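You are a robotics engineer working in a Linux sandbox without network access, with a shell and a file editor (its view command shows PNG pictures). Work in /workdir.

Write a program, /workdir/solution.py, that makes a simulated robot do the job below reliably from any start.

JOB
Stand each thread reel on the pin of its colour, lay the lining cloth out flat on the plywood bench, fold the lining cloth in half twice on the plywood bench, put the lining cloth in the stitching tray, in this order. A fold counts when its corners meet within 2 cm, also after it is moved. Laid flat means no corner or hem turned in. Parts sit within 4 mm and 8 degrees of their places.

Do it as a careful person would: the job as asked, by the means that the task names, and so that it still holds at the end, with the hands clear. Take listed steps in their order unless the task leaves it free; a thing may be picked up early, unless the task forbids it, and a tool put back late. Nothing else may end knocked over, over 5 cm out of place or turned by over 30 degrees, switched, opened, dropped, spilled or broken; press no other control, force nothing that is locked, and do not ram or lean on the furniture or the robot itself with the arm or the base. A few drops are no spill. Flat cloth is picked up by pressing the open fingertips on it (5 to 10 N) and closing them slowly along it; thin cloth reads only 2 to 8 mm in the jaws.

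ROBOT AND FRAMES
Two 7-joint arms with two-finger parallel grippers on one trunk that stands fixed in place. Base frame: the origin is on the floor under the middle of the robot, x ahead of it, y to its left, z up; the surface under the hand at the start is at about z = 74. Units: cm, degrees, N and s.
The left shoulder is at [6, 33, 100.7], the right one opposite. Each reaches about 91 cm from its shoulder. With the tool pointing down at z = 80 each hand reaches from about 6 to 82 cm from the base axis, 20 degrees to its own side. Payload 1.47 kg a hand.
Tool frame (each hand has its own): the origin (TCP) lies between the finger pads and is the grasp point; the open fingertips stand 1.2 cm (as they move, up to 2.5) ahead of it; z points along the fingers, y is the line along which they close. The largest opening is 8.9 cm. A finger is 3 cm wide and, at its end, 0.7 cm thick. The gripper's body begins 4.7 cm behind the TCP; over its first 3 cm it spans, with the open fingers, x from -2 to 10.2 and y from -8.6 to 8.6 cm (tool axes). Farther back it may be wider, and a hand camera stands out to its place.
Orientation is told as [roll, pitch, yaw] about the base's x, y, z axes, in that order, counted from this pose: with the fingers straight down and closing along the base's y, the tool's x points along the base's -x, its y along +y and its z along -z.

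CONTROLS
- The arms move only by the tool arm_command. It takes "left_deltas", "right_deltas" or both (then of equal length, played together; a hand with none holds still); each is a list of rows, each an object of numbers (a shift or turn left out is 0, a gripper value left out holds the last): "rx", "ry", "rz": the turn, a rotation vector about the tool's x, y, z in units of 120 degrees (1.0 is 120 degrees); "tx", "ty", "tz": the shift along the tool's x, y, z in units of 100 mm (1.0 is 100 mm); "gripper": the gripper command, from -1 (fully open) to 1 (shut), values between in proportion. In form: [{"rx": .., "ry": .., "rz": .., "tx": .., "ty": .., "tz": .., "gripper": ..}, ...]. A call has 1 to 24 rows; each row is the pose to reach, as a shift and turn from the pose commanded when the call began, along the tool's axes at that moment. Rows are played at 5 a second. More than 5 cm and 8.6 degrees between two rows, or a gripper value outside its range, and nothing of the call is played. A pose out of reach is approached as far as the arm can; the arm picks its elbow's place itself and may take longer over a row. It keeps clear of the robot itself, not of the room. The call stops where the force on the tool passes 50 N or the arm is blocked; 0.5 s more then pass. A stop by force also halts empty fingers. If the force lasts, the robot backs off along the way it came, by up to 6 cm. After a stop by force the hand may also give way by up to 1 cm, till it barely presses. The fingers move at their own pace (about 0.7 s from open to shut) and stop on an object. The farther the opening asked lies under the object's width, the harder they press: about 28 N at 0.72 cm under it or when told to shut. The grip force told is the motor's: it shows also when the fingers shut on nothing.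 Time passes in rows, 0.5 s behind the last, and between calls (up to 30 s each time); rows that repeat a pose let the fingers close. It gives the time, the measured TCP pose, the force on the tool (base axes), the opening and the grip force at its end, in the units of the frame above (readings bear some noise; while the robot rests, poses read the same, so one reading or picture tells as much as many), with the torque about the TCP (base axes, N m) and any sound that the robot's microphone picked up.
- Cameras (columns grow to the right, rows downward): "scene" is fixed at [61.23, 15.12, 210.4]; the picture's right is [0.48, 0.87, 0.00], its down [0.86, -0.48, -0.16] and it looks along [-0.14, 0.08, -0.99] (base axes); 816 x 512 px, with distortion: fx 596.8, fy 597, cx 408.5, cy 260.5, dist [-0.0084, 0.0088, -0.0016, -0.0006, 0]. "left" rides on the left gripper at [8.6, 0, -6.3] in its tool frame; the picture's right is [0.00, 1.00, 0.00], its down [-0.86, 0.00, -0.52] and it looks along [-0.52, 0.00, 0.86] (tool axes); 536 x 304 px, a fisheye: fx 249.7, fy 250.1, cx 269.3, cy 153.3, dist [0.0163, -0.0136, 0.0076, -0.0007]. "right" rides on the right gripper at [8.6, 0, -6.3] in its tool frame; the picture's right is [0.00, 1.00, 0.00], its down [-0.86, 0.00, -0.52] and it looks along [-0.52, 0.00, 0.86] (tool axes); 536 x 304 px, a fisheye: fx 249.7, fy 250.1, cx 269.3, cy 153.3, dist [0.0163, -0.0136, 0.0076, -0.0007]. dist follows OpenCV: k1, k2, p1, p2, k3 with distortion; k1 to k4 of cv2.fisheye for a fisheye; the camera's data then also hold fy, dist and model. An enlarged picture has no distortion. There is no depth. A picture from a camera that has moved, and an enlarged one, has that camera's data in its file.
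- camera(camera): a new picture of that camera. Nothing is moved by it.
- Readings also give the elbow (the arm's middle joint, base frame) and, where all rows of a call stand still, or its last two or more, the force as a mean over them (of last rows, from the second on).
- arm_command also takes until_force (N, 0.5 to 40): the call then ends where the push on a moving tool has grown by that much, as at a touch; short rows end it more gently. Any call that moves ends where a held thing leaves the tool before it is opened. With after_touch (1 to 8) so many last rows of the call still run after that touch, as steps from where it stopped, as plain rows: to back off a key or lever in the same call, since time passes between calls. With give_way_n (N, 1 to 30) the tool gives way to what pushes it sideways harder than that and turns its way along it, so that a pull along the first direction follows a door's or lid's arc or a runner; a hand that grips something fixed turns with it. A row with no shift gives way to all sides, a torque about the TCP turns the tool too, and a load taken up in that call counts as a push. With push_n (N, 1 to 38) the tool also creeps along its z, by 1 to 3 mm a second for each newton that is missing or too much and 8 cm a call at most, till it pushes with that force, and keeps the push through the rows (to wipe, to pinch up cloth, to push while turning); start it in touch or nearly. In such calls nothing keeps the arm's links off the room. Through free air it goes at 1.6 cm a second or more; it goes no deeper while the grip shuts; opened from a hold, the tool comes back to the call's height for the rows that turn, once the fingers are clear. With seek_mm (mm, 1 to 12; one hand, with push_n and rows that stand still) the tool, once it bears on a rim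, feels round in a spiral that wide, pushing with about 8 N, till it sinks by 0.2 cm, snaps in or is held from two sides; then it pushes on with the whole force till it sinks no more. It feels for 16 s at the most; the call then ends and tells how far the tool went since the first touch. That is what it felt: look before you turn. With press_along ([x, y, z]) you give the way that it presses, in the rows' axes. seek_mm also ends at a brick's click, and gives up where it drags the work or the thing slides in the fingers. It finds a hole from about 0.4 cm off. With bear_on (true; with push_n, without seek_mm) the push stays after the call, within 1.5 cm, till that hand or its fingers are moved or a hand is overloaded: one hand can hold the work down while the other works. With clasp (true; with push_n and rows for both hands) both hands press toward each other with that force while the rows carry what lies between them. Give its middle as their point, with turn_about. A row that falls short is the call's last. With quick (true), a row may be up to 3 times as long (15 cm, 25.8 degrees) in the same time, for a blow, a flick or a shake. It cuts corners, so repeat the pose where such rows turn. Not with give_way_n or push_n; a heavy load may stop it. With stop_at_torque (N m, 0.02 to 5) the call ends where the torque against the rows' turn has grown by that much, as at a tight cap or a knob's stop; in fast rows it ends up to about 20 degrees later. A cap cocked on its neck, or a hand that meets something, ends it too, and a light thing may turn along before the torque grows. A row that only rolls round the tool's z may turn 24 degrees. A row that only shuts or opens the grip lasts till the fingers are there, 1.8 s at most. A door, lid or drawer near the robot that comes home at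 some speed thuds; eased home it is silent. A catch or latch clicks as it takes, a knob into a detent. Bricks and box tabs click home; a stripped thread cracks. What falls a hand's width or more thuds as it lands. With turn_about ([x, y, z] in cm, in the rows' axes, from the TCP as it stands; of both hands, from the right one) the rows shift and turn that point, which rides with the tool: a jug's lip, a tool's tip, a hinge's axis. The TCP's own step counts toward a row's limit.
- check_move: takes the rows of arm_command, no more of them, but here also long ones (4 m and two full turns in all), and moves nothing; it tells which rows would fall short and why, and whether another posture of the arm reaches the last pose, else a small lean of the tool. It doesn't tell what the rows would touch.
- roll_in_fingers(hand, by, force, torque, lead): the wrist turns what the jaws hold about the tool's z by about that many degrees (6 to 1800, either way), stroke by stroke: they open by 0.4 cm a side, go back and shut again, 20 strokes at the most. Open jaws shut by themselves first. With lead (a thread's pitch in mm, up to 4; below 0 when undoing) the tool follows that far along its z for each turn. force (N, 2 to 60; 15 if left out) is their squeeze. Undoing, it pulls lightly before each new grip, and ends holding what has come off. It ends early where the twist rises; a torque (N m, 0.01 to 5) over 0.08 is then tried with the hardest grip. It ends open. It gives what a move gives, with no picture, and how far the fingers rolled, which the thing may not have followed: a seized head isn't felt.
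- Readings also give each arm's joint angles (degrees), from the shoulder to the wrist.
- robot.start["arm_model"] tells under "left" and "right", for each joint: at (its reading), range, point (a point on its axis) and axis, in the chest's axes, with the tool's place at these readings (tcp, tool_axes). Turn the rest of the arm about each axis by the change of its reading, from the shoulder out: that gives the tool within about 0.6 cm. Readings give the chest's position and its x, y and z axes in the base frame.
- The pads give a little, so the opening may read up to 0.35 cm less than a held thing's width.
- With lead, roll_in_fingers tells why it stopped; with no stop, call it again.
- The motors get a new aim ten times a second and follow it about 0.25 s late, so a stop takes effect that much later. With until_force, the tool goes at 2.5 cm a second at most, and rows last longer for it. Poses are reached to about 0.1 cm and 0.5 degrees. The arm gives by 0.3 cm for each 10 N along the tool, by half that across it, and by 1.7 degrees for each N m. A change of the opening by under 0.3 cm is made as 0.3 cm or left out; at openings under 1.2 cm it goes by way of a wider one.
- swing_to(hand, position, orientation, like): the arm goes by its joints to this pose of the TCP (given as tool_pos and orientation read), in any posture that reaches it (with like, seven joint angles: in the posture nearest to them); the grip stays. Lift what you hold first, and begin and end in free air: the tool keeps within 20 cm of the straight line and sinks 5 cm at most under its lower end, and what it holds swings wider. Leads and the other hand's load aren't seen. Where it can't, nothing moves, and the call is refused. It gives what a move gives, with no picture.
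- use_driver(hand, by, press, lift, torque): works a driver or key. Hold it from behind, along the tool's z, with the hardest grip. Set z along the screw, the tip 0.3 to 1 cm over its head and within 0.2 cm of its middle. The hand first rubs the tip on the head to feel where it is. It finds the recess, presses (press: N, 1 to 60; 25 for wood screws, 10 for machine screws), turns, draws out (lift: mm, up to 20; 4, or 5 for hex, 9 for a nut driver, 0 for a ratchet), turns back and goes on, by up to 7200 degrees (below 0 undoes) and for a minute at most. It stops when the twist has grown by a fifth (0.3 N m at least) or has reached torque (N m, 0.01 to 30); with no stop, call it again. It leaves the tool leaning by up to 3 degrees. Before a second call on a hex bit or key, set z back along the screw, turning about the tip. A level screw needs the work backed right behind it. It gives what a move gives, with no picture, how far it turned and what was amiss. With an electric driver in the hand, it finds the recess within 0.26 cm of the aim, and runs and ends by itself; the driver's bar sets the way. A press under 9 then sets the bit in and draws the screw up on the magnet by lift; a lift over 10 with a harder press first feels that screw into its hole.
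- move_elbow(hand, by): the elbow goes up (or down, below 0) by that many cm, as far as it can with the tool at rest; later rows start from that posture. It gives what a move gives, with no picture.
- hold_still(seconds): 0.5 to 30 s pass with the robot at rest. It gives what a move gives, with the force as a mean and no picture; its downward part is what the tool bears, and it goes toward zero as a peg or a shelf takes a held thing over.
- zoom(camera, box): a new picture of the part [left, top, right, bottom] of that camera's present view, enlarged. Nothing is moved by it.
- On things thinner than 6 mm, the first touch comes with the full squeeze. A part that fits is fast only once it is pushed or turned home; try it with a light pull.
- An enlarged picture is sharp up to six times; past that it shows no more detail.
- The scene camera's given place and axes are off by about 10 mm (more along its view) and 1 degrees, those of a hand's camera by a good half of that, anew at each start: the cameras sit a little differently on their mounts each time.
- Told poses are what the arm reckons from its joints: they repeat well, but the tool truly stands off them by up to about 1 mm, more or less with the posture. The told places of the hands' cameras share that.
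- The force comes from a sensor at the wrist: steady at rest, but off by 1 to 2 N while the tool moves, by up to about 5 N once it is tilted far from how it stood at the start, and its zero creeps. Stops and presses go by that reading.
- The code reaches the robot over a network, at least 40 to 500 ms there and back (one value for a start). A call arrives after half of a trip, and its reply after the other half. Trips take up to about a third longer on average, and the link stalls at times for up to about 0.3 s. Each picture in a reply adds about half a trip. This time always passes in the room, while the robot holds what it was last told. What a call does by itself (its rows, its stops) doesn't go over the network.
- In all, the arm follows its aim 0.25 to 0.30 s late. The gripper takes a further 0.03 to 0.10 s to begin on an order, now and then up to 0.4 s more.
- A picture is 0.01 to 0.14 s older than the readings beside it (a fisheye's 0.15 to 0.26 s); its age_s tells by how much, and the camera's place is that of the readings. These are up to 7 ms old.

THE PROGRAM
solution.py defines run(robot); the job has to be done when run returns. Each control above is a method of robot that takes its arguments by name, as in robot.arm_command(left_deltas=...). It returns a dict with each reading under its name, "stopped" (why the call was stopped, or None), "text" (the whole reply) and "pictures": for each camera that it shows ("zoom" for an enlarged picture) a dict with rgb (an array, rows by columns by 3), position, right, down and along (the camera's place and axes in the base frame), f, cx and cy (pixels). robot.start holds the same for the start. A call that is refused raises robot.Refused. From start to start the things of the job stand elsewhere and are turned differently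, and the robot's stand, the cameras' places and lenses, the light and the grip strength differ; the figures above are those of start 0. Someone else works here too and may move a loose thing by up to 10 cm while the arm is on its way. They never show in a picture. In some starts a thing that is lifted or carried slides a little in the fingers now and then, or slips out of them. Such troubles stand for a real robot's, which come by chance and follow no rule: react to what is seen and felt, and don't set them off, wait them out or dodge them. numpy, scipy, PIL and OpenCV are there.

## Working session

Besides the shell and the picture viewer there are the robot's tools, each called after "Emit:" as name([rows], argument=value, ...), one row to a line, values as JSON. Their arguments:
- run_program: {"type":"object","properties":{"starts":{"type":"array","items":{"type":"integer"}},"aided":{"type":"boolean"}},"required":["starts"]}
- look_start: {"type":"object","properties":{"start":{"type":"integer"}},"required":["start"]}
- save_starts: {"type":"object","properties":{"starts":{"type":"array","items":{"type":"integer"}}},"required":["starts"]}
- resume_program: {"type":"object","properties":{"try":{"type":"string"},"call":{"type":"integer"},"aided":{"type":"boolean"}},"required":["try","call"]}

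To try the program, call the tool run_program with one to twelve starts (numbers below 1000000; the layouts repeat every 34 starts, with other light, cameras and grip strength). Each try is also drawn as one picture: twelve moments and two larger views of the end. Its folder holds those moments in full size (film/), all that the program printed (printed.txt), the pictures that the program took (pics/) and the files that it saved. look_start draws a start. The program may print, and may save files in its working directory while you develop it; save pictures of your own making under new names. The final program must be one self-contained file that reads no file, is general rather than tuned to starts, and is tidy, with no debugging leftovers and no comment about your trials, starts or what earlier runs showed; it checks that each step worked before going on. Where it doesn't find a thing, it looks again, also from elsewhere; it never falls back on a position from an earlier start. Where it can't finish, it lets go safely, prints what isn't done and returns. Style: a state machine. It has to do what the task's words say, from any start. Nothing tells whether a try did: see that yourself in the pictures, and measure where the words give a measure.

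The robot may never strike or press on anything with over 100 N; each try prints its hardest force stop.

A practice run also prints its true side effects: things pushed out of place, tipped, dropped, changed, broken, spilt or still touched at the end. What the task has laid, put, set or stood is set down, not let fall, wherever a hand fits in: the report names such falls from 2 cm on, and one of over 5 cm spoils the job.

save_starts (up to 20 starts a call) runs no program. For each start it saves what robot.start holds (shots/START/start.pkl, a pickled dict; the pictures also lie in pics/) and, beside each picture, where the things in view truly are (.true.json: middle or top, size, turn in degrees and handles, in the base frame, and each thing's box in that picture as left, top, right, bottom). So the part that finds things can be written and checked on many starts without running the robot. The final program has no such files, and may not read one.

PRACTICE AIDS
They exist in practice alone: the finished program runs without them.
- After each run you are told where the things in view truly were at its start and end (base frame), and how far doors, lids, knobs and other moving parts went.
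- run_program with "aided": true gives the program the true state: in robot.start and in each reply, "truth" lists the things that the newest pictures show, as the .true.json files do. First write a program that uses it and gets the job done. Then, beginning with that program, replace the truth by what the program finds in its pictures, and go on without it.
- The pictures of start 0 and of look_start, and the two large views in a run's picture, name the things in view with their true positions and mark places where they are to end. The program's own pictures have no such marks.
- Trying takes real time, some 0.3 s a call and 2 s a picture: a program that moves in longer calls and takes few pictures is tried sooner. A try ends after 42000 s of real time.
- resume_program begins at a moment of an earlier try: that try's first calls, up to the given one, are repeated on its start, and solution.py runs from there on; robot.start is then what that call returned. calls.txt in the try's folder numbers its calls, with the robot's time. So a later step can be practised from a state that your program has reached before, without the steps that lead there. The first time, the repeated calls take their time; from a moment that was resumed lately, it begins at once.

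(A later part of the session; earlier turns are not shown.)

View /workdir/tmp/a.png

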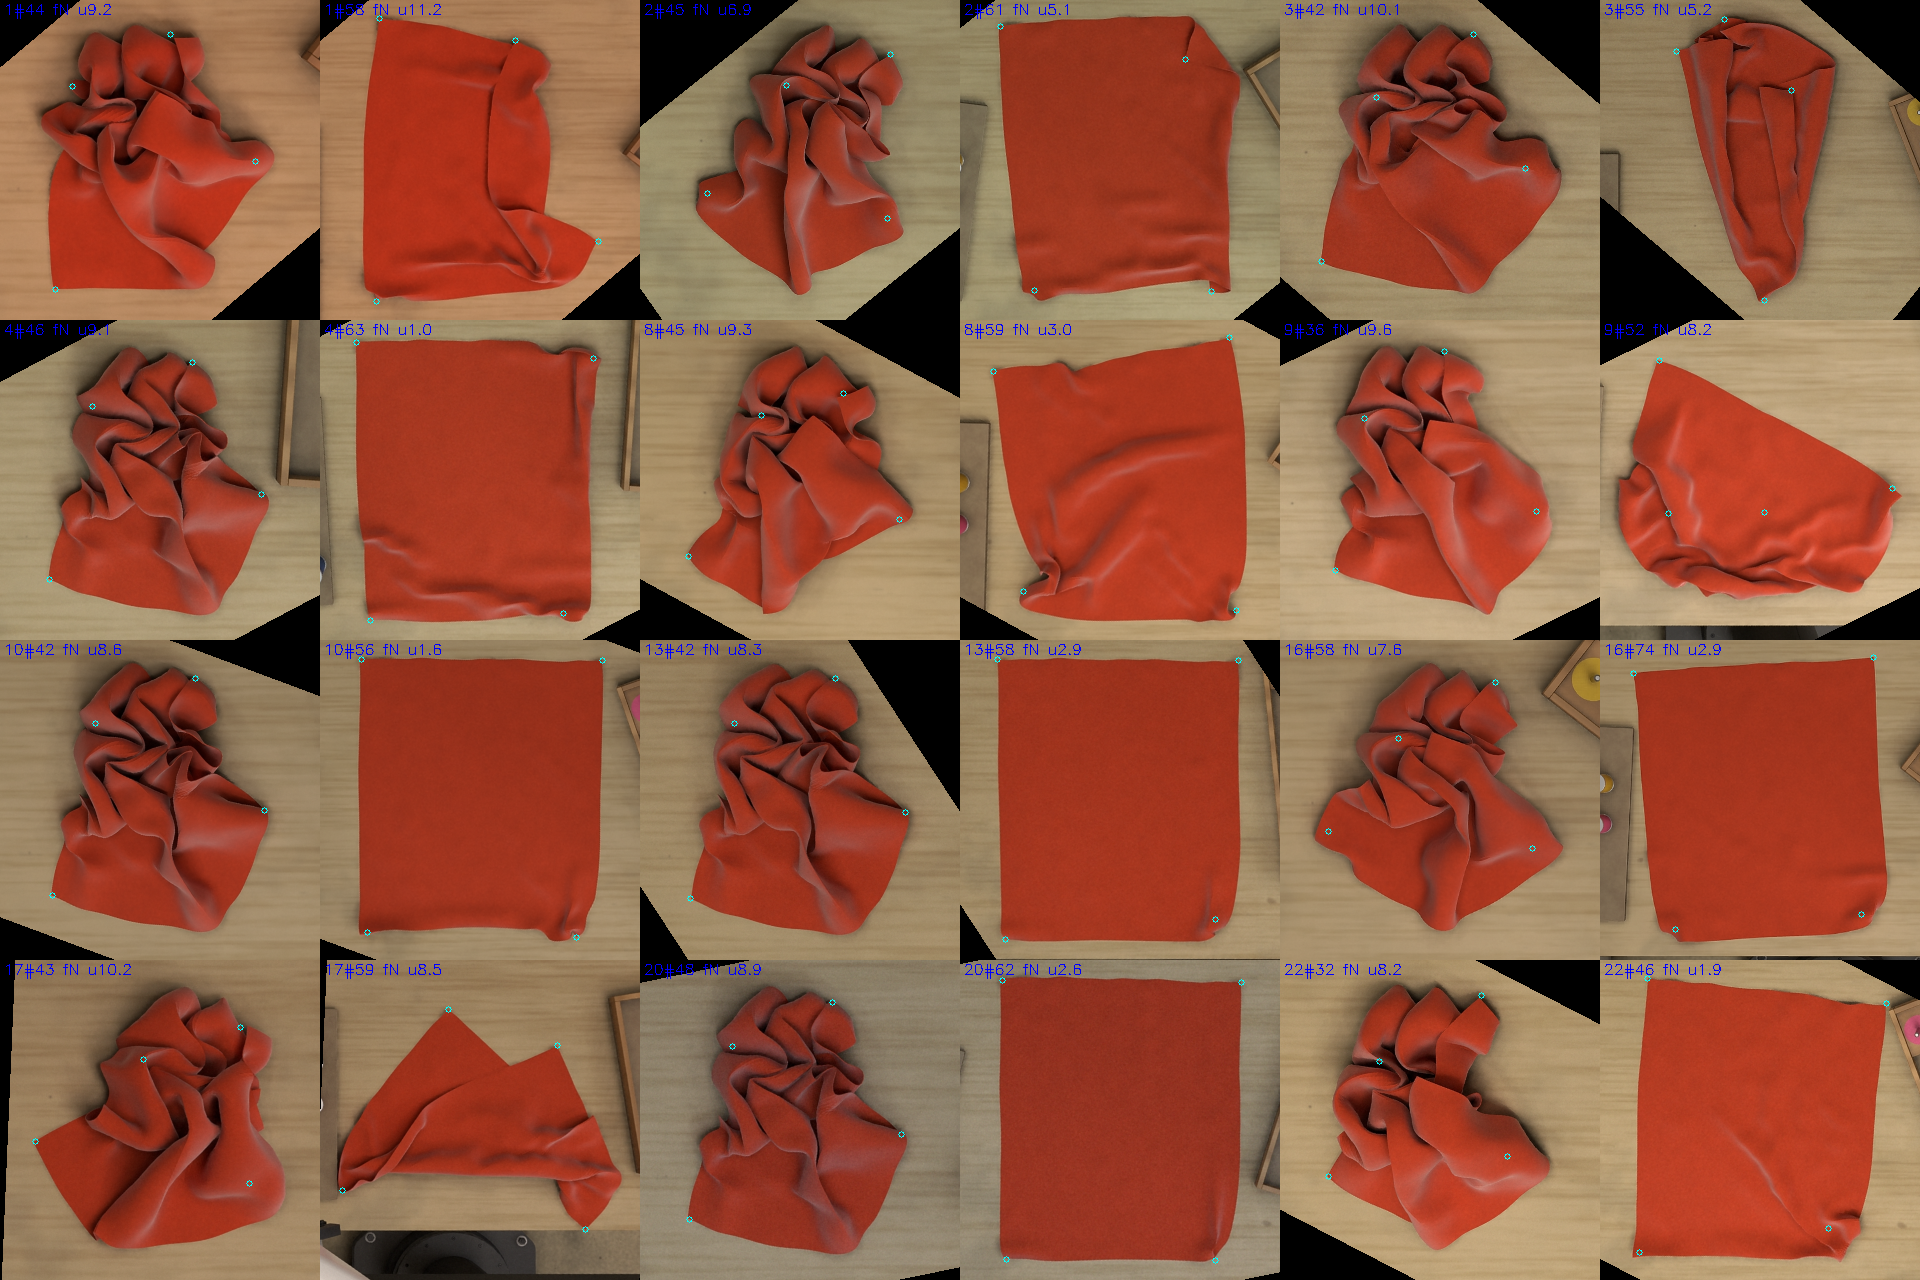

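```bash
cd /workdir/dev; cat fr.py; python fr.py 016 | grep -v -i 'carry\| f1 \|F2' | cut -c1-230 | head -60
```

```text
"""fold and carry results by the true corners"""
from ev import *
import itertools
def pairs(C):
    d=lambda a,b:np.linalg.norm(C[a]-C[b])
    return min([(d(0,1),d(2,3)),(d(1,2),d(3,0))],key=sum)
def spread(C): return max(np.linalg.norm(a-b) for a,b in itertools.combinations(C,2))
for kind in (0,1,2):
  print('---',kind)
  for r in runs(sys.argv[1]):
    E=events(r)
    for i,e in enumerate(E[:-1]):
        if e['name'] in('fold','carry') and E[i-1].get('f')==str(kind) and 'area' in E[i+1] and pinches(e):
            n=E[i+1]; P=e['P']; C0,C1=E[i-1]['C1'],n['C1']; w=[p[4] for p in pinches(e)]
            if kind==0: print(r[9:],e['n'],'u0',E[i-1]['u'],E[i-1]['area'],'z',(C0[:,2]-74).round(1),P['drag'][0],'->',np.round(pairs(C1),1),'z',(C1[:,2]-74).round(1),n['area'],n['u'])
            if kind==1:
                lean=[m for l in e['lines'] for m in re.findall(r'PINCH.*lean (\[.*?\])',l)]
                print(r[9:],e['n'],np.round(pairs(C0),1),'sw' if P['sweep'] else 'ev',P['force'][1],P['tilt'][1],P['drag'][1],w,'->',round(spread(C1),1) if n['area']<600 else 'letgo '+str(np.round(pairs(C1),1)),n['area'],n['u'])
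            if kind==2: print(r[9:],e['n'],round(spread(C0),1),P['carrydepth'],P['carrystep'],P['rim'],w,'->',round(spread(C1),1),n['area'],n['u'],n['f'],(C1[:,2]-74).round(1))
--- 0
1 220 u0 1.2 1563 z [0.1 0.9 0.1 0.1] (8.0, 0.0) -> [1.1 0.5] z [0.5 1.3 0.5 0.4] 805 0.4
2 159 u0 1.2 1566 z [0.1 0.2 0.1 0.1] (8.0, 0.0) -> [0.3 0.4] z [1.1 0.1 0.1 0.9] 814 0.5
2 273 u0 1.8 1540 z [1.  2.  1.5 3.1] (4.0, 5.0) -> [3.1 3. ] z [0.1 0.1 0.6 1.6] 805 1.2
2 371 u0 1.3 1550 z [0.3 0.2 0.1 1.1] (4.0, 0.0) -> [0.6 3.4] z [0.4 0.4 0.1 0.1] 817 0.5
3 207 u0 0.5 1607 z [0.1 1.1 0.1 0.1] (4.0, 0.0) -> [1.5 0.6] z [0.4 1.2 0.1 0.2] 830 0.9
3 295 u0 2.0 1552 z [0.1 0.3 1.  0.1] (4.0, 0.0) -> [1.2 3.7] z [0.1 1.1 0.5 1.1] 807 1.3
4 93 u0 1.1 1600 z [0.1 0.5 0.1 0.1] (4.0, 5.0) -> [0.9 3. ] z [0.1 0.9 0.1 0.1] 790 0.8
4 134 u0 0.9 1592 z [0.2 0.1 1.3 0.5] (4.0, 5.0) -> [1.1 0.8] z [0.1 0.4 1.3 0.7] 815 0.8
4 285 u0 1.5 1576 z [0.7 0.2 0.5 0.1] (8.0, 0.0) -> [0.9 0.8] z [0.1 0.1 0.6 0.2] 798 1.1
4 403 u0 2.1 1598 z [0.1 0.1 1.5 2. ] (4.0, 5.0) -> [1.1 2.7] z [0.1 0.2 0.1 0.1] 812 1.0
8 113 u0 0.6 1612 z [ 0.1  0.3  0.1 -1.4] (4.0, 0.0) -> [0.2 0.3] z [0.1 0.1 0.1 0.1] 822 0.5
8 332 u0 0.4 1544 z [0.1 0.9 0.1 0.1] (4.0, 5.0) -> [2.6 4.2] z [0.1 0.1 0.3 0.1] 856 1.7
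9 204 u0 1.0 1555 z [1.  0.8 0.1 0.3] (4.0, 5.0) -> [0.2 0.7] z [0.3 0.1 0.1 0.5] 806 0.6
9 357 u0 0.7 1596 z [0.4 0.1 0.5 1. ] (8.0, 0.0) -> [2.3 1.4] z [0.8 0.1 0.1 0.1] 801 1.3
10 100 u0 0.7 1598 z [0.5 0.4 0.1 0.1] (4.0, 0.0) -> [1.4 3.4] z [0.5 0.5 0.2 0.5] 810 0.8
10 279 u0 2.0 1497 z [0.8 2.5 0.5 0.1] (4.0, 5.0) -> [2.3 5.7] z [2.3 0.1 0.1 0.1] 815 3.7
13 76 u0 0.3 1575 z [0.4 0.3 0.1 0.1] (4.0, 0.0) -> [0.9 0.8] z [0.5 0.9 1.  0.1] 812 0.8
13 228 u0 2.0 1555 z [0.1 0.1 2.5 1.5] (4.0, 0.0) -> [0.7 0.6] z [0.1 0.1 0.1 0.1] 806 0.8
16 213 u0 1.1 1615 z [0.1 1.3 0.1 0.1] (4.0, 0.0) -> [1.4 0.9] z [1.6 1.5 0.9 1.3] 821 0.5
16 356 u0 0.9 1579 z [0.1 1.4 0.1 0.1] (8.0, 0.0) -> [2.3 0.6] z [0.9 2.  0.5 0.7] 821 0.5
17 151 u0 1.1 1523 z [0.4 0.1 0.1 1.5] (8.0, 0.0) -> [0.4 1.8] z [0.1 0.1 0.1 1.9] 805 0.5
17 322 u0 0.9 1573 z [0.1 1.2 1.7 0.1] (4.0, 5.0) -> [1.  0.8] z [0.1 1.  0.1 0.1] 807 0.3
20 80 u0 0.4 1601 z [0.5 0.2 0.3 0.1] (4.0, 5.0) -> [0.9 0.6] z [0.6 0.8 0.1 0.1] 822 0.4
22 285 u0 1.8 1542 z [0.1 0.2 0.3 0.1] (8.0, 0.0) -> [1.4 4. ] z [0.6 0.1 0.3 0.1] 822 1.7
22 371 u0 0.4 1586 z [0.1 0.1 0.1 0.1] (4.0, 5.0) -> [0.2 0.4] z [0.7 0.2 0.1 0.6] 810 0.4
22 424 u0 1.0 1611 z [0.5 0.1 1.8 1.8] (4.0, 5.0) -> [0.7 0.9] z [1.  0.1 0.1 0.1] 810 0.3
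--- 1
1 235 [1.1 0.5] ev 16.0 18 (8.0, 0.0) [1.41, 0.3] -> letgo [1.2 1.7] 791 1.3
1 246 [1.2 1.7] ev 10.0 18 (4.0, 0.0) [0.41, 0.33] -> 4.5 404 2.2
2 171 [0.3 0.4] sw 10.0 7 (4.0, 5.0) [1.48, 0.7] -> letgo [0.7 1.2] 730 1.1
2 286 [3.1 3. ] sw 10.0 7 (8.0, 0.0) [0.33, 0.3] -> 5.5 417 2.6
2 383 [0.6 3.4] sw 16.0 18 (8.0, 0.0) [0.37, 0.33] -> 2.9 420 1.3
3 219 [1.5 0.6] sw 10.0 18 (4.0, 5.0) [0.29, 0.59] -> 6.6 433 3.6
3 307 [1.2 3.7] sw 16.0 18 (4.0, 0.0) [0.33, 0.29] -> 10.5 422 2.5
4 106 [0.9 3. ] sw 16.0 18 (8.0, 0.0) [0.29, 1.41] -> letgo [1.5 4.2] 746 1.3
4 148 [1.1 0.8] ev 16.0 18 (4.0, 5.0) [0.32, 0.29] -> 2.9 415 0.7
4 299 [0.9 0.8] ev 10.0 7 (4.0, 0.0) [1.28, 1.28] -> letgo [1.4 0.5] 724 1.0
4 415 [1.1 2.7] sw 10.0 7 (8.0, 0.0) [0.32, 0.29] -> 4.9 420 1.7
8 125 [0.2 0.3] ev 10.0 7 (4.0, 0.0) [0.27, 0.27] -> letgo [0.2 0.7] 778 1.0
8 344 [2.6 4.2] sw 16.0 18 (4.0, 5.0) [0.45, 0.24] -> letgo [5.9 5.5] 772 2.8
9 218 [0.2 0.7] sw 16.0 7 (4.0, 5.0) [0.53, 0.64] -> 6.0 395 3.0
9 369 [2.3 1.4] ev 10.0 18 (4.0, 0.0) [0.64, 0.33] -> 5.2 415 0.9
10 112 [1.4 3.4] ev 16.0 7 (4.0, 0.0) [0.31, 0.68] -> 5.3 424 2.5
13 90 [0.9 0.8] ev 16.0 18 (4.0, 0.0) [0.35, 0.29] -> 4.0 409 2.0
13 243 [0.7 0.6] ev 16.0 18 (8.0, 0.0) [0.33, 0.68] -> 3.6 417 1.6
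16 225 [1.4 0.9] ev 10.0 7 (4.0, 0.0) [0.32, 0.29] -> 3.6 393 1.7
16 370 [2.3 0.6] sw 16.0 7 (4.0, 5.0) [0.29, 0.32] -> 5.5 427 0.9
17 165 [0.4 1.8] sw 16.0 7 (4.0, 5.0) [0.3, 0.22] -> letgo [0.6 1.7] 767 0.7
17 335 [1.  0.8] ev 10.0 7 (4.0, 0.0) [0.59, 0.37] -> 2.6 395 0.6
20 92 [0.9 0.6] sw 16.0 18 (8.0, 0.0) [0.31, 0.31] -> 3.3 425 1.0
22 299 [1.4 4. ] ev 16.0 18 (8.0, 0.0) [0.32, 0.28] -> 5.9 436 3.7
22 383 [0.2 0.4] ev 10.0 18 (4.0, 5.0) [1.48, 0.36] -> letgo [2.4 0.1] 754 1.8
22 436 [0.7 0.9] ev 10.0 7 (4.0, 0.0) [0.28, 0.28] -> 3.7 418 1.2
--- 2
1 258 4.5 3.5 0.3 True [0.3] -> 3.7 408 2.1 2 [0.7 1.8 1.1 0.7]
2 299 5.5 2.5 0.5 False [0.18] -> 19.9 539 8.4 None [4.7 1.2 0.7 0.6]
2 397 2.9 2.5 0.5 True [0.33] -> 2.2 396 0.6 2 [0.7 1.2 1.6 1.3]
3 321 10.5 2.5 0.5 False [0.29] -> 17.1 490 4.1 None [0.7 0.7 2.3 2.5]
4 162 2.9 3.5 0.3 True [1.31] -> 25.8 476 14.4 None [0.1 3.3 0.7 1.1]
```

```bash
cd /workdir && ls && wc -l src/* exp/*.py && cat build.sh
```

```text
__pycache__
build.sh
dev
exp
old
pics
runs
shots
solution.py
src
start0
tmp
    71 src/a_head.py
   222 src/b_arm.py
   276 src/c_body.py
   143 src/d_view.py
   232 src/e_find.py
   142 src/e_outline.py
   240 src/f_world.py
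   384 src/g_reels.py
   507 src/h_cloth.py
    40 src/z_main.py
    86 exp/dbg.py
    33 exp/e1.py
    31 exp/e2.py
    98 exp/e3.py
    18 exp/quick.py
     5 exp/reelonly.py
    30 exp/res.py
    12 exp/x1.py
    76 exp/x2.py
    18 exp/x3.py
    24 exp/x4.py
    75 exp/x5.py
    23 exp/x6.py
    47 exp/y1.py
    25 exp/y2.py
    28 exp/y3.py
    17 exp/y4.py
    53 exp/y5.py
    48 exp/y6.py
    28 exp/y7.py
    48 exp/y8.py
    28 exp/y9.py
  3108 total
#!/bin/bash
cd /workdir; cat src/*.py "$@" > solution.py; python -c "import ast;ast.parse(open('/workdir/solution.py').read())"
```

```bash
cd /workdir && cat src/h_cloth.py
```

```text
# ---------------------------------------------------------------- states: the cloth

PINCH_OPENING, STROKE_START = 5.5, 2.2
ARM_GIVE = 0.035  # cm for each newton
LAYER = 0.1  # cm of pressed cloth
CLOTH_AREA = CLOTH_SIDES[0] * CLOTH_SIDES[1]
P = dict(opening=(5.0, 8.7), force=(10.0, 12.0), lean=(20.0, 20.0), drag=((6.0, 2.0), (6.0, 2.0)), inset=(2.0, 2.3), tilt=(0, 18),
         sweep=False, carry=2, carrydepth=3.0, carrystep=0.3, rim=True, laydrag=(6.0, 3.0), step=-0.05,
         ridge=True, margin=1.75, pleat=4.0, ridgeinset=1.3, topple=True, flat=1.1)


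@dataclass(frozen=True)
class Pinch:
    """Both fingers pressed on the cloth, to meet at a spot. They move evenly; or one stays on the
    spot, higher by a step, while the other sweeps toward it."""
    spot: np.ndarray
    sweep: np.ndarray
    opening: float
    force: float = 10.0
    layers: int = 1
    step: float = None

    def pose(self, turn, opening, z):
        if self.step is None:
            return turn.touching(at(self.spot, z + LAYER * (self.layers - 1)), opening)
        tip = math.degrees(math.asin(self.step / (max(opening, 2.0) + 1.4)))
        return turn.leaning(tip * self.sweep).touching(at(self.spot - opening / 2 * self.sweep, z + LAYER * (self.layers - 1)), opening)


def trail(hang, first, last):
    """Runs and heights by which a hanging cloth is laid down: it is dragged when its hem first
    touches, so that this trails, and again at last."""
    touch = hang + first + last
    return [(touch + 1.5, hang + 1.5), (touch - 1.5, hang - 1.5), (touch - 1.5 - first, hang - 3.5), (last + 3.0, 2.5), (0.0, 0.0)]


class ClothStates:
    """The states that lay the cloth out, fold it and put it in the tray."""

    def begin_cloth(self):
        self.place.heap = []
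        self.fallback = self.recover_cloth
        return self.look_at_cloth

    def look_at_cloth(self):
        """Tells from the cloth's outline how far the job has come, and so what is next."""
        last, self.cloth = self.cloth, self.place.cloth_outline()
        self.folds = self.folds_seen()
        if self.folds is None or self.folds > len(self.closed):
            self.folds, self.closed = None, []
            gain = self.cloth.area - (last.area if last else 0.0)
            if self.nearly_flat() and (not self.smoothed or self.smoothed < 3 and gain > 8.0):
                return self.smooth_cloth
            self.tries["stuck"] = 0 if gain > 0.04 * self.cloth.area else self.tries["stuck"] + 1
            return self.lift_cloth
        self.closed = self.closed[:self.folds]
        if self.folds < 2:
            return self.fold_cloth
        return None if self.place.in_tray(self.cloth.rim) else self.carry_cloth

    def folds_seen(self):
        """How often the cloth is neatly folded, 0 if it lies flat; None if it is neither."""
        sides = self.cloth.sides
        for halved in itertools.product((0, 1), (0, 1)):
            folds = sum(halved)
            wanted = np.tile(np.divide(CLOTH_SIDES, np.exp2(halved)), 2)
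            off = min(np.abs(np.roll(sides, k) - wanted).max() for k in (0, 1))
            if max(off, self.cloth.unevenness) < (P["flat"], 2.5, 3.5)[folds]:
                return folds
        return None

    def nearly_flat(self):
        return self.cloth.area > 0.88 * CLOTH_AREA and self.cloth.unevenness < 4.0

    def cloth_routes(self, options, **how):
        if not all(options.values()):
            return []
        if len(options) == 1:
            how["other"] = self.place.parking(OTHER[next(iter(options))]).postures
        return self.body.routes_together(options, PINCH_OPENING, self.place.blocks(), **how)

    def pinch_options(self, hand, pinches, outboard, onward, inboard_tilt=0):
        """The ways to take one of some pinches and go on, best with the camera outboard; onward
        yields costs and further poses for a pinch and a turn of the tool."""
        grips = []
        for (rank, pinch), side, more in itertools.product(enumerate(pinches), (90, -90), (0, 7, -7, 16, -16, 28, -28, 42, -42)):
            heading = bearing(pinch.sweep) + side
            camera_in = way(heading) @ outboard < 0
            turn = self.body.arm[hand].unwound(Pose.tilted(at(pinch.spot, BENCH_Z), heading, more + inboard_tilt * (2 * camera_in - 1)))
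            grip = pinch.pose(turn, pinch.opening, BENCH_Z)
            grips.append((abs(more) + 40 * rank + 10 * camera_in, [grip.at_height(TRAVEL_Z), grip], (pinch, turn)))
        clear = [route.keys for route in self.body.routes(hand, grips, PINCH_OPENING, self.place.blocks()) if route.room > 0]
        grips = sorted((grip for grip in grips if any(grip[1] is keys for keys in clear)), key=lambda grip: grip[0])
        return [(cost + more, keys + poses, note) for cost, keys, note in grips[:9] for more, poses in onward(*note)]

    def approach(self, routes):
        for hand in set(HANDS) - {route.hand for route in routes}:
            self.place.park(hand)
        for route in sorted(routes, key=lambda route: -route.keys[0].pos[0]):
            self.place.go(route)
        self.body.move({**{route.hand: route.keys[1].raised(7.0) for route in routes},
                        "open": {route.hand: route.note[0].opening for route in routes}})

    def press(self, grips, openings):
        """Puts the fingers down on the cloth. grips: for each hand a pinch and the turn of the
        tool. Returns the poses aimed at, and the height to which each hand has to go for its force."""
        body = self.body

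        def poses(z):
            return {hand: pinch.pose(turn, openings[hand], z) for hand, (pinch, turn) in grips.items()}

        free = {hand: body.force(hand)[2] for hand in grips}
        over = [{**poses(BENCH_Z + 1.8), "speed": 10.0, "open": openings}] * any(body.pose(h).tips[2] > BENCH_Z + 3.0 for h in grips)
        body.move(*over, {**poses(BENCH_Z), "speed": 4.0})
        return poses(BENCH_Z), {
            hand: BENCH_Z + ARM_GIVE * np.clip(body.force(hand)[2] - free[hand] - pinch.force, -20.0, 10.0 * (pinch.step is None))
            for hand, (pinch, _) in grips.items()}

    def pinch(self, grips):
        """Presses the open fingers on the cloth, shuts them along the bench and eases off."""
        aims, heights = self.press(grips, {hand: pinch.opening for hand, (pinch, _) in grips.items()})
        count = round(4 + 1.4 * max(pinch.opening for pinch, _ in grips.values()))
        tracks = {}
        for hand, (pinch, turn) in grips.items():
            openings = [pinch.opening, *np.linspace(pinch.opening, 0.0, count), 0.0, 0.0]
            tracks[hand] = [(pinch.pose(turn, opening, heights[hand] if opening > 0.3 else BENCH_Z + 0.2), opening)
                            for opening in openings]
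        self.holding = {**self.holding, **grips}
        self.body.check(self.body.play(tracks, aims))
        self.note_holds()

    def note_holds(self):
        self.holding = {hand: grip for hand, grip in self.holding.items() if self.body.opening(hand) > 0.05}

    def stroke(self, grips, start):
        """Presses the fingers on the cloth, opens them along the bench from an opening on and takes them up."""
        aims, heights = self.press(grips, dict.fromkeys(grips, start))
        tracks = {}
        for hand, (pinch, turn) in grips.items():
            z = heights[hand]
            steps = [(start, z)] + [(opening, z) for opening in np.linspace(max(start, 1.3), pinch.opening, 9)]
            steps += [(pinch.opening, height) for height in (z, z + 1.0, *np.linspace(z + 4.0, TRAVEL_Z - 2.0, 4))]
            tracks[hand] = [(pinch.pose(turn, opening, height), opening) for opening, height in steps]
        self.holding = {}
        self.body.check(self.body.play(tracks, aims))

    # Laying it out.

    def places_to_lay(self, width, front=28.0):
        """Frames for the cloth's near edge on the bare bench, the best first."""
        place = self.place
        depth = CLOTH_SIDES[int(width < np.mean(CLOTH_SIDES))]
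        shape = Grid((0.0, -0.5), (1.01, 0.51), 1 / 16).points(0.0)[..., :2].reshape(-1, 2) * [depth, width]
        frames = [Frame(place.corner + [ahead, aside], turn) for ahead in (3.0, 5.5, 8.0, 11.0)
                  for aside in np.arange(45.0, 95.0) for turn in range(-20, 21, 4)]
        blocks = [block(place.tray.centre, TRAY_HALF, yaw=place.tray.yaw, rounding=1.0), *place.board_blocks()]
        points = np.array([frame.place(shape) for frame in frames])
        free = gaps(at(points, BENCH_Z - 30.0), blocks).min(1)
        nearest = points[..., 0].min(1)
        cost = (4 * np.maximum(2.5 - free, 0) - 0.3 * np.minimum(free, 6.0) + 6 * np.maximum(place.corner[0] + 2.5 - nearest, 0)
                + 0.3 * np.abs(nearest - front) + np.array([abs(f.yaw) / 5 + abs(f.centre[1]) / 10 for f in frames]))
        best = []
        for k in np.argsort(cost)[:400]:
            if all(length(frames[k].centre - f.centre) + abs(frames[k].yaw - f.yaw) / 4 > 2.4 for f in best):
                best.append(frames[k])
        return best[:14]

    def lift_routes(self, tips, pleated):
        """Routes on which hands take tips of the cloth and hold it up between them, ready to be
        stretched. They sweep its hem up, or gather pleats that run in from the hem."""
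        points = {hand: tip.point for hand, tip in tips.items()}
        middle = self.cloth.rim.mean(0)
        chords = {hand: points.get(OTHER[hand], middle) - points[hand] for hand in tips}
        overhang = P["margin"] + P["pleat"] if pleated else 2.0
        width = np.clip(length(chords["left"]) - 2 * overhang - 1.0, 17.0, 30.0) if len(tips) == 2 else 0.0
        hang = self.lane.place([26.0, 0.0])
        options = {}
        for hand, tip in tips.items():
            toward = 1 if (tip.ways[0] - tip.ways[1]) @ chords[hand] > 0 else -1
            along = tip.ways[toward < 0]
            swing = wrap(-90 * SIDE[hand] - bearing(chords[hand])) + wrap(bearing(chords[hand]) - bearing(along))
            end = hang + [0.0, SIDE[hand] * width / 2]
            turned = width / 2 * unit(unit(-chords[hand]) + [0.0, SIDE[hand]])
            midway = (np.mean(list(points.values()), 0) + hang) / 2 + turned

            def onward(pinch, turn, arm=self.body.arm[hand], swing=swing * (width > 0), midway=midway, end=end):
                for lean in (0.0, 25.0):
                    yield lean / 5, [turn.touching(at(pinch.spot, BENCH_Z + 9.0)),
                                     arm.reaching(at(midway, 102.0), turn.heading + swing / 2, lean * way(arm.outward(midway))),
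                                     arm.reaching(at(end, 122.0), turn.heading + swing, lean * way(arm.outward(end)))]

            inward, halving = toward * across(along), unit(np.add(*tip.ways))
            pinches = [Pinch(tip.point + (2.0 + skew / 40) * along + 4.0 * inward, way(skew) @ [inward, along], PINCH_OPENING, step=0.0)
                       for skew in (0.0, 40.0)]
            if pleated:
                pinches = [Pinch(tip.corner + overhang * along + P["ridgeinset"] * inward, along, P["pleat"], step=0.0)]
            options[hand] = self.pinch_options(hand, pinches, -halving, onward)
        return self.cloth_routes(options)

    def lays_away(self, routes):
        """Whether the cloth is to be trailed away from the robot, to keep its upper side up."""
        if len(routes) < 2 or self.cloth.area < 0.6 * CLOTH_AREA:
            return False
        spots = {route.hand: route.note[0].spot for route in routes}
        return (self.cloth.rim.mean(0) - spots["right"]) @ across(spots["left"] - spots["right"]) > 0

    def lift_choices(self):
        """Yields lists of ways to take the cloth, the best first: by two tips, or else by one."""
        cloth = self.cloth
        pairs = [pair for pair in itertools.combinations(cloth.tips, 2) if length(pair[0].point - pair[1].point) > 17]
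        pairs.sort(key=lambda pair: -cloth.worth(*pair))
        stuck = self.tries["stuck"] % 4 if cloth.area < 0.8 * CLOTH_AREA else 0
        for pair in pairs[stuck // 2:8] if stuck < 3 else []:
            hem = cloth.area > 0.6 * CLOTH_AREA and length(pair[0].point - pair[1].point) > 30.0 and cloth.worth(*pair) > 1.0
            for pleated in (True, False) if hem and P["ridge"] else (False,):
                yield [dict(zip(HANDS, pair)), dict(zip(HANDS, pair[::-1]))], pleated
        for tip in sorted(cloth.tips, key=lambda tip: -tip.quality):
            yield [{hand: tip} for hand in HANDS], False

    def lift_cloth(self):
        """Takes the cloth by what look like the ends of an edge, holds it up and stretches it."""
        body = self.body
        self.lane = self.places_to_lay(CLOTH_SIDES[0])[0]
        for ways, self.pleated in self.lift_choices():
            plans = [routes for tips in ways for routes in [self.lift_routes(tips, self.pleated)] if routes]
            if plans:
                break
        else:
            raise Setback("no hand can take the lining cloth")
        routes = min(plans, key=lambda routes: total_price(routes) + 30 * self.lays_away(routes))
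        self.away, self.smoothed = self.lays_away(routes), 0
        self.approach(routes)
        grips = {route.hand: route.note for route in routes}
        self.pinch(grips)
        missed = {hand: (replace(pinch, spot=pinch.spot + 2.0 * unit(self.cloth.rim.mean(0) - pinch.spot)), turn)
                  for hand, (pinch, turn) in grips.items() if hand not in self.holding}
        if missed:
            body.move({hand: body.pose(hand).raised(4.0) for hand in missed})
            self.pinch(missed)
        if len(self.holding) < len(routes):
            raise Setback("the lining cloth is not in the fingers")
        body.move(*[{route.hand: route.keys[k] for route in routes} for k in (2, 3, 4)])
        if len(routes) == 2:
            spare = (np.hypot(*CLOTH_SIDES) - 6.0 - length(routes[0].keys[4].tips - routes[1].keys[4].tips)) / 2
            body.attempt({r.hand: r.keys[4].shifted([0.0, SIDE[r.hand] * spare]) for r in routes}, speed=2.5,
                         until_force=2.5)
        return self.lay_cloth

    @property
    def overhang(self):
        """How much of the held hem lies beyond each hand."""
        return P["margin"] + P["pleat"] if self.pleated else 2.0

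    def lay_routes(self, frame, width, away, drags):
        """Routes to trail the hanging cloth out in a frame, toward the robot or away from it."""
        hem = width + 2 * self.overhang
        span, inset = CLOTH_SIDES[int(hem < np.mean(CLOTH_SIDES))], P["ridgeinset"] if self.pleated else 3.0
        back = frame.axes[0] * (-1 if away else 1)
        *high, low, _ = trail(span - 3.0 + 4.0 * (hem < 32.0), *drags)
        options = {}
        for hand, (pinch, first_turn) in self.holding.items():
            arm, here = self.body.arm[hand], self.body.pose(hand)
            spot, heading = frame.place([span - inset if away else inset, SIDE[hand] * width / 2]), here.heading + frame.yaw
            sweep = way(bearing(pinch.sweep) + heading - first_turn.heading)
            letting = Pinch(spot, sweep, 6.5)
            if self.pleated:
                letting = Pinch(spot, sweep, pinch.opening + 1.5, 6.0, step=0.0)
            elif P["topple"] and all(way(bearing(p.sweep) + self.body.pose(h).heading - t.heading) @ back > 0.5 for h, (p, t) in self.holding.items()):
                letting = Pinch(spot + 3.6 * sweep, sweep, 8.7, 6.0, step=P["step"])
            options[hand] = []
            for tilt, tip, lean in itertools.product((0, 14, -14, 28, -28), (0, 15, -15), (0, 20, 40)):
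                turn = Pose.tilted(here.pos, heading, tilt).leaning(tip * sweep)
                keys = [here, *[arm.reaching(at(spot + run * back, BENCH_Z + height + 0.7), heading, lean * back) for run, height in high],
                        turn.touching(at(spot + low[0] * back, BENCH_Z + low[1] + 0.7)), turn.touching(at(spot, BENCH_Z + 0.7)),
                        letting.pose(turn, letting.opening, BENCH_Z), turn.to(at(spot, TRAVEL_Z))]
                options[hand].append((abs(tilt) + 3 * abs(tip) + lean / 2, keys, (letting, turn)))
        return self.cloth_routes(options, onward=True)

    def lay_cloth(self):
        """Lowers the hanging cloth while drawing it along, so that it trails out on the bench."""
        body = self.body
        self.note_holds()
        if not self.holding:
            return self.recover_cloth
        for hand in set(HANDS) - set(self.holding):
            self.place.park(hand)
        width = length(body.pose("left").tips - body.pose("right").tips) - 0.8 if len(self.holding) == 2 else 0.0
        frames = self.places_to_lay(np.clip(width + 2 * self.overhang, *CLOTH_SIDES))
        widths = sorted({min(width, side + 1.0 - 2 * self.overhang) for side in CLOTH_SIDES}, reverse=True)
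        drags = (P["laydrag"], (4.0, 0.0))
        ways = [(frame, widths[0], True, drag) for frame in frames[:8] for drag in drags if self.away]
        ways += [(frame, w, False, drag) for w in widths for frame in frames for drag in (*drags, (0.0, -6.0))]
        way_laid, routes = next(((how, routes) for how in ways for routes in [self.lay_routes(*how)] if routes), (None, None))
        if not routes:
            raise Setback("there is no way to lay the lining cloth down")
        self.way_laid = way_laid
        out, *lowering, down = ({route.hand: route.keys[k] for route in routes} for k in range(1, 6))
        body.move({**out, "wait": 0.6, "speed": 22.0}, *lowering, {**down, "speed": 8.0}, speed=16.0)
        self.let_cloth_go({route.hand: route.note for route in routes})
        return self.look_at_cloth

    def let_cloth_go(self, grips):
        """Opens the fingers on the bench so that what they held is spread, and takes them up."""
        def leg(opening, z, **more):
            return {**{hand: pinch.pose(turn, opening, z) for hand, (pinch, turn) in grips.items()},
                    "open": dict.fromkeys(grips, opening), **more}

        if self.pleated:
            return self.stroke(grips, 0.0)
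        if all(pinch.step is not None for pinch, _ in grips.values()):
            self.body.move({"open": dict.fromkeys(grips, STROKE_START), "wait": 0.4}, leg(STROKE_START, BENCH_Z + 0.6, speed=4.0))
            return self.stroke(grips, STROKE_START)
        self.body.move(*[leg(opening, BENCH_Z + 0.7, speed=3.0) for opening in np.linspace(STROKE_START, 6.5, 5)],
                       leg(6.5, BENCH_Z + 3.0, speed=8.0), leg(6.5, TRAVEL_Z - 2.0))
        self.holding = {}

    def strokes(self):
        """The strokes toward the places where the cloth is shortest of its whole outline."""
        cloth, wanting = self.cloth, []
        for corner, ahead, back, side in cloth.whole_corners():
            near = cloth.shortfall(corner)
            inward = unit(max(near @ ahead, 0.3) * ahead + max(near @ back, 0.3) * back)
            aside = sum(1.5 * max(1 - 1.414 * (inward @ edge), 0.0) * edge for edge in (ahead, back))
            wanting.append((length(near) + 0.6, corner + aside, inward, length(near)))
            for point in corner + np.linspace(7.0, side - 7.0, 9)[:, None] * ahead:
                short = length(cloth.shortfall(point))
                wanting.append((short, point, across(ahead), short))
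        strokes = []
        for need, point, inward, short in sorted(wanting, key=lambda want: -want[0]):
            opening = min(2 * short + 4.5, MAX_OPENING)
            if need > 1.3 and all(length(point - s.spot + s.opening * s.sweep) > 13.0 for s in strokes):
                strokes.append(Pinch(point + opening * inward, inward, opening, 7.0, step=P["step"]))
        return strokes[:4]

    def smooth_cloth(self):
        """Strokes out what is turned in: one finger holds the cloth while the other moves toward the edge."""
        self.smoothed += 1
        for stroke in sorted(self.strokes(), key=lambda stroke: stroke.spot[1]):
            def onward(pinch, turn):
                yield 0.0, [pinch.pose(turn, STROKE_START, BENCH_Z)]

            plans = [self.cloth_routes({hand: self.pinch_options(hand, [stroke], 0 * stroke.sweep, onward)}) for hand in HANDS]
            for route in sorted(itertools.chain(*plans), key=lambda route: route.price)[:1]:
                self.place.park(OTHER[route.hand])
                self.place.go(route)
                self.stroke({route.hand: route.note}, STROKE_START)
        return self.look_at_cloth

    # Folding it.

    def trailing(self, hand, spot, back, turn, hang, drags, lean, z):
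        """The poses to lower a hanging fold to a spot so that it trails out behind, and to leave it."""
        arm = self.body.arm[hand]
        poses = [arm.reaching(at(spot + run * back, z + height), turn.heading, turn.lean + (height < 3.0) * lean * back)
                 for run, height in trail(hang, *drags)]
        opened = poses[-1].touching(at(spot - 1.0 * back, z), 3.5)
        return poses + [opened, opened.at_height(TRAVEL_Z)]

    def fold_routes(self, crease, half, folds, swing, frame):
        """Routes for both hands to lift the cloth by the ends of a crease, swing it and lay it down in a frame."""
        plans = []
        middle, back, opening = crease.mean(0), frame.axes[0], P["opening"][folds]
        hang = half - opening / 2
        for hands in (HANDS, HANDS[::-1]):
            options = {}
            for hand, end in zip(hands, crease):
                outboard, sweep = unit(end - middle), across(unit(crease[1] - crease[0]))
                pinch = Pinch(end - P["inset"][folds] * outboard, sweep, opening, P["force"][folds], 2 ** folds)
                spot = frame.centre + opening / 2 * back + Frame(np.zeros(2), swing).place(pinch.spot - middle)
                if folds and P["sweep"]:
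                    pinch = replace(pinch, spot=pinch.spot + opening / 2 * sweep, step=0.0)

                def onward(pinch, turn, hand=hand, spot=spot):
                    up = self.body.arm[hand].reaching(at(pinch.spot, BENCH_Z + hang + 2.5), turn.heading, turn.lean)
                    for lean in (P["lean"][folds], 0.0, -15.0):
                        yield abs(lean - P["lean"][folds]), [up] + self.trailing(
                            hand, spot, back, turn.turned(swing, turn.pos), hang, P["drag"][folds], lean, BENCH_Z + 0.5 * 2 ** folds)

                options[hand] = self.pinch_options(hand, [pinch], outboard, onward, P["tilt"][folds])
            plans.append(self.cloth_routes(options))
        return min(filter(None, plans), key=total_price, default=[])

    def plan_fold(self, corners, folds):
        """The price and the routes of the best next fold."""
        plans = [(math.inf, [], [])]
        sides = length(np.roll(corners, -1, 0) - corners)
        middles = (np.roll(corners, -1, 0) + corners) / 2
        home = self.places_to_lay(CLOTH_SIDES[0])[0].place([16.0, 0.0])
        for k in [np.argmax(sides[:2] + sides[2:])] if folds else (0, 1):
            crease, half = middles[k::2], sides[k::2].mean() / 2
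            for swing, sign in itertools.product((0.0, 35.0, -35.0, 70.0, -70.0), (1, -1)):
                yaw = bearing(crease[1] - crease[0]) + swing + 90 * sign
                frame = Frame(home - (half / 2 + 2.0 * folds) * way(yaw), yaw)
                if min(plan[0] for plan in plans) < abs(swing) * 1.5:
                    continue
                routes = self.fold_routes(crease, half, folds, swing, frame)
                if routes:
                    reach = length(crease[1] - crease[0]) / 2
                    laid = frame.place([(0.0, -reach), (half, -reach), (half, reach), (0.0, reach)])
                    closed = [Frame(np.zeros(2), swing).place(side) for side in self.closed] + [-way(yaw)]
                    then = self.plan_carry(laid, closed)[0] / 2 if folds else 0.0
                    plans.append((total_price(routes) + abs(swing) / 3 + min(then, 150) + 25 * (half < 20.0 and not folds), routes, closed))
        return min(plans, key=lambda plan: plan[0])

    def put_fold_down(self, routes):
        body = self.body
        *hung, touch, drag, low, down, opened, clear = ({route.hand: route.keys[k] for route in routes}
                                                        for k in range(2, len(routes[0].keys)))
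        body.move(*hung, {"wait": 0.6}, speed=14.0)
        body.move(touch, drag, low, {**down, "speed": 6.0}, speed=10.0)
        body.move({**opened, "open": dict.fromkeys(opened, 3.5), "speed": 3.0, "wait": 0.2}, clear)
        self.holding = {}
        return self.look_at_cloth

    def fold_cloth(self):
        body = self.body
        _, routes, closed = self.plan_fold(self.cloth.corners, self.folds)
        self.tries["pinches"] += 1
        if not routes or self.tries["pinches"] > 4:
            self.tries["pinches"] = 0
            return self.lift_cloth
        self.approach(routes)
        grips = {route.hand: route.note for route in routes}
        self.pinch(grips)
        if len(self.holding) < 2 or self.folds and not all(self.single[h] + 0.065 < body.opening(h) < 0.9 for h in HANDS):
            self.stroke(grips, 0.0)
            return self.look_at_cloth
        self.single = {hand: min(body.opening(hand), 0.22) for hand in HANDS}
        self.closed, self.tries["pinches"] = closed, 0
        return self.put_fold_down(routes)

    # Putting it away.

    def carry_routes(self, spots, inward, span, quarter, skew):
        """Routes for hands to take the folded cloth at spots near its last fold and trail it into
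        the tray, coming from one of the tray's sides."""
        tray, middle = self.place.tray, np.mean(list(spots.values()), 0)
        back, hang = way(tray.yaw + 90 * quarter + skew), span - P["carrydepth"]
        swing, spare = wrap(bearing(back) - bearing(inward)), 2 * TRAY_BAY_HALF[quarter % 2] - span
        lead = min(2.5 + abs(skew) / 8, spare / 2)
        goal = tray.place(TRAY_BAY) + (P["carrydepth"] + lead - TRAY_BAY_HALF[quarter % 2]) * back
        drags = (6.0, 3.0) if P["rim"] and quarter != 1 else (spare - lead - 2.0, 0.0)
        options = {}
        for hand, spot in spots.items():
            aside = Frame(np.zeros(2), swing).place(spot - middle)

            def onward(pinch, turn, hand=hand, end=goal + aside):
                arm, turned = self.body.arm[hand], turn.turned(swing, turn.pos)
                for lean in (20.0, 0.0):
                    laying = self.trailing(hand, end, back, turned, hang, drags, lean, TRAY_FLOOR_Z + 1.0)
                    yield (20.0 - lean) / 4 + length(np.subtract(laying[-1].lean, turned.lean) - lean * back), [
                        turn.touching(at(pinch.spot + 0.3 * hang * inward, BENCH_Z + 0.7 * hang)),
                        arm.reaching(at(pinch.spot + 0.5 * hang * inward, 84.0 + hang), turn.heading, turn.lean),
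                        arm.reaching(at(laying[0].tips, 84.0 + hang), turned.heading, turned.lean), *laying]

            pinch = Pinch(spot, inward, P["carrydepth"] + 1.8, 20.0, step=P["carrystep"])
            options[hand] = self.pinch_options(hand, [pinch], unit(spot - middle), onward)
        return self.cloth_routes(options)

    def plan_carry(self, corners, closed):
        """The price and the routes of the best way to put the folded cloth in the tray: by both ends
        of its last fold, or else by the middle."""
        middles = (np.roll(corners, -1, 0) + corners) / 2
        k = np.argmax(middles @ closed[-1])
        along, span = unit(corners[k - 3] - corners[k]), length(middles[k - 2] - middles[k])
        inward = across(along)
        ends = np.array([corners[k] + 2.0 * along, corners[k - 3] - 2.0 * along]) + P["carrydepth"] * inward
        swings = sorted((abs(wrap(self.place.tray.yaw + 90 * quarter + skew - bearing(inward))) / 6 + abs(skew), quarter, skew)
                        for quarter in range(4) for skew in (0, 12, -12))
        holds = [[dict(zip(hands, ends)) for hands in (HANDS, HANDS[::-1])], [{hand: ends.mean(0)} for hand in HANDS]]
        for rank, ways in enumerate(holds[::1 if P["carry"] == 2 else -1]):
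            best = (math.inf, [])
            for (cost, quarter, skew), spots in itertools.product(swings, ways):
                if cost + 25 < best[0]:
                    routes = self.carry_routes(spots, inward, span, quarter, skew)
                    if routes and cost + total_price(routes) < best[0]:
                        best = (cost + total_price(routes), routes)
            if best[1]:
                return best[0] + 150 * rank, best[1]
        return math.inf, []

    def carry_cloth(self):
        routes = self.plan_carry(self.cloth.corners, self.closed)[1]
        if not routes:
            return self.lift_cloth
        self.approach(routes)
        self.pinch({route.hand: route.note for route in routes})
        if len(self.holding) < len(routes):
            raise Setback("the lining cloth is not in the fingers")
        return self.put_fold_down(routes)

    def recover_cloth(self):
        """After a setback: a hanging cloth is laid down, a low one let go; then hands up and another look."""
        body = self.body
        self.note_holds()
        self.tries["hanging"] += 1
        if any(body.pose(hand).pos[2] > TRAVEL_Z for hand in self.holding) and self.tries["hanging"] % 3:
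            return self.lay_cloth
        if self.holding:
            body.attempt({hand: body.pose(hand).at_height(BENCH_Z + 4.0) for hand in self.holding}, until_force=8)
        body.move({"open": dict.fromkeys(HANDS, PINCH_OPENING), "wait": 0.6})
        self.holding = {}
        for hand in HANDS:
            body.withdraw(hand, TRAVEL_Z, self.place.blocks())
        return self.look_at_cloth
```

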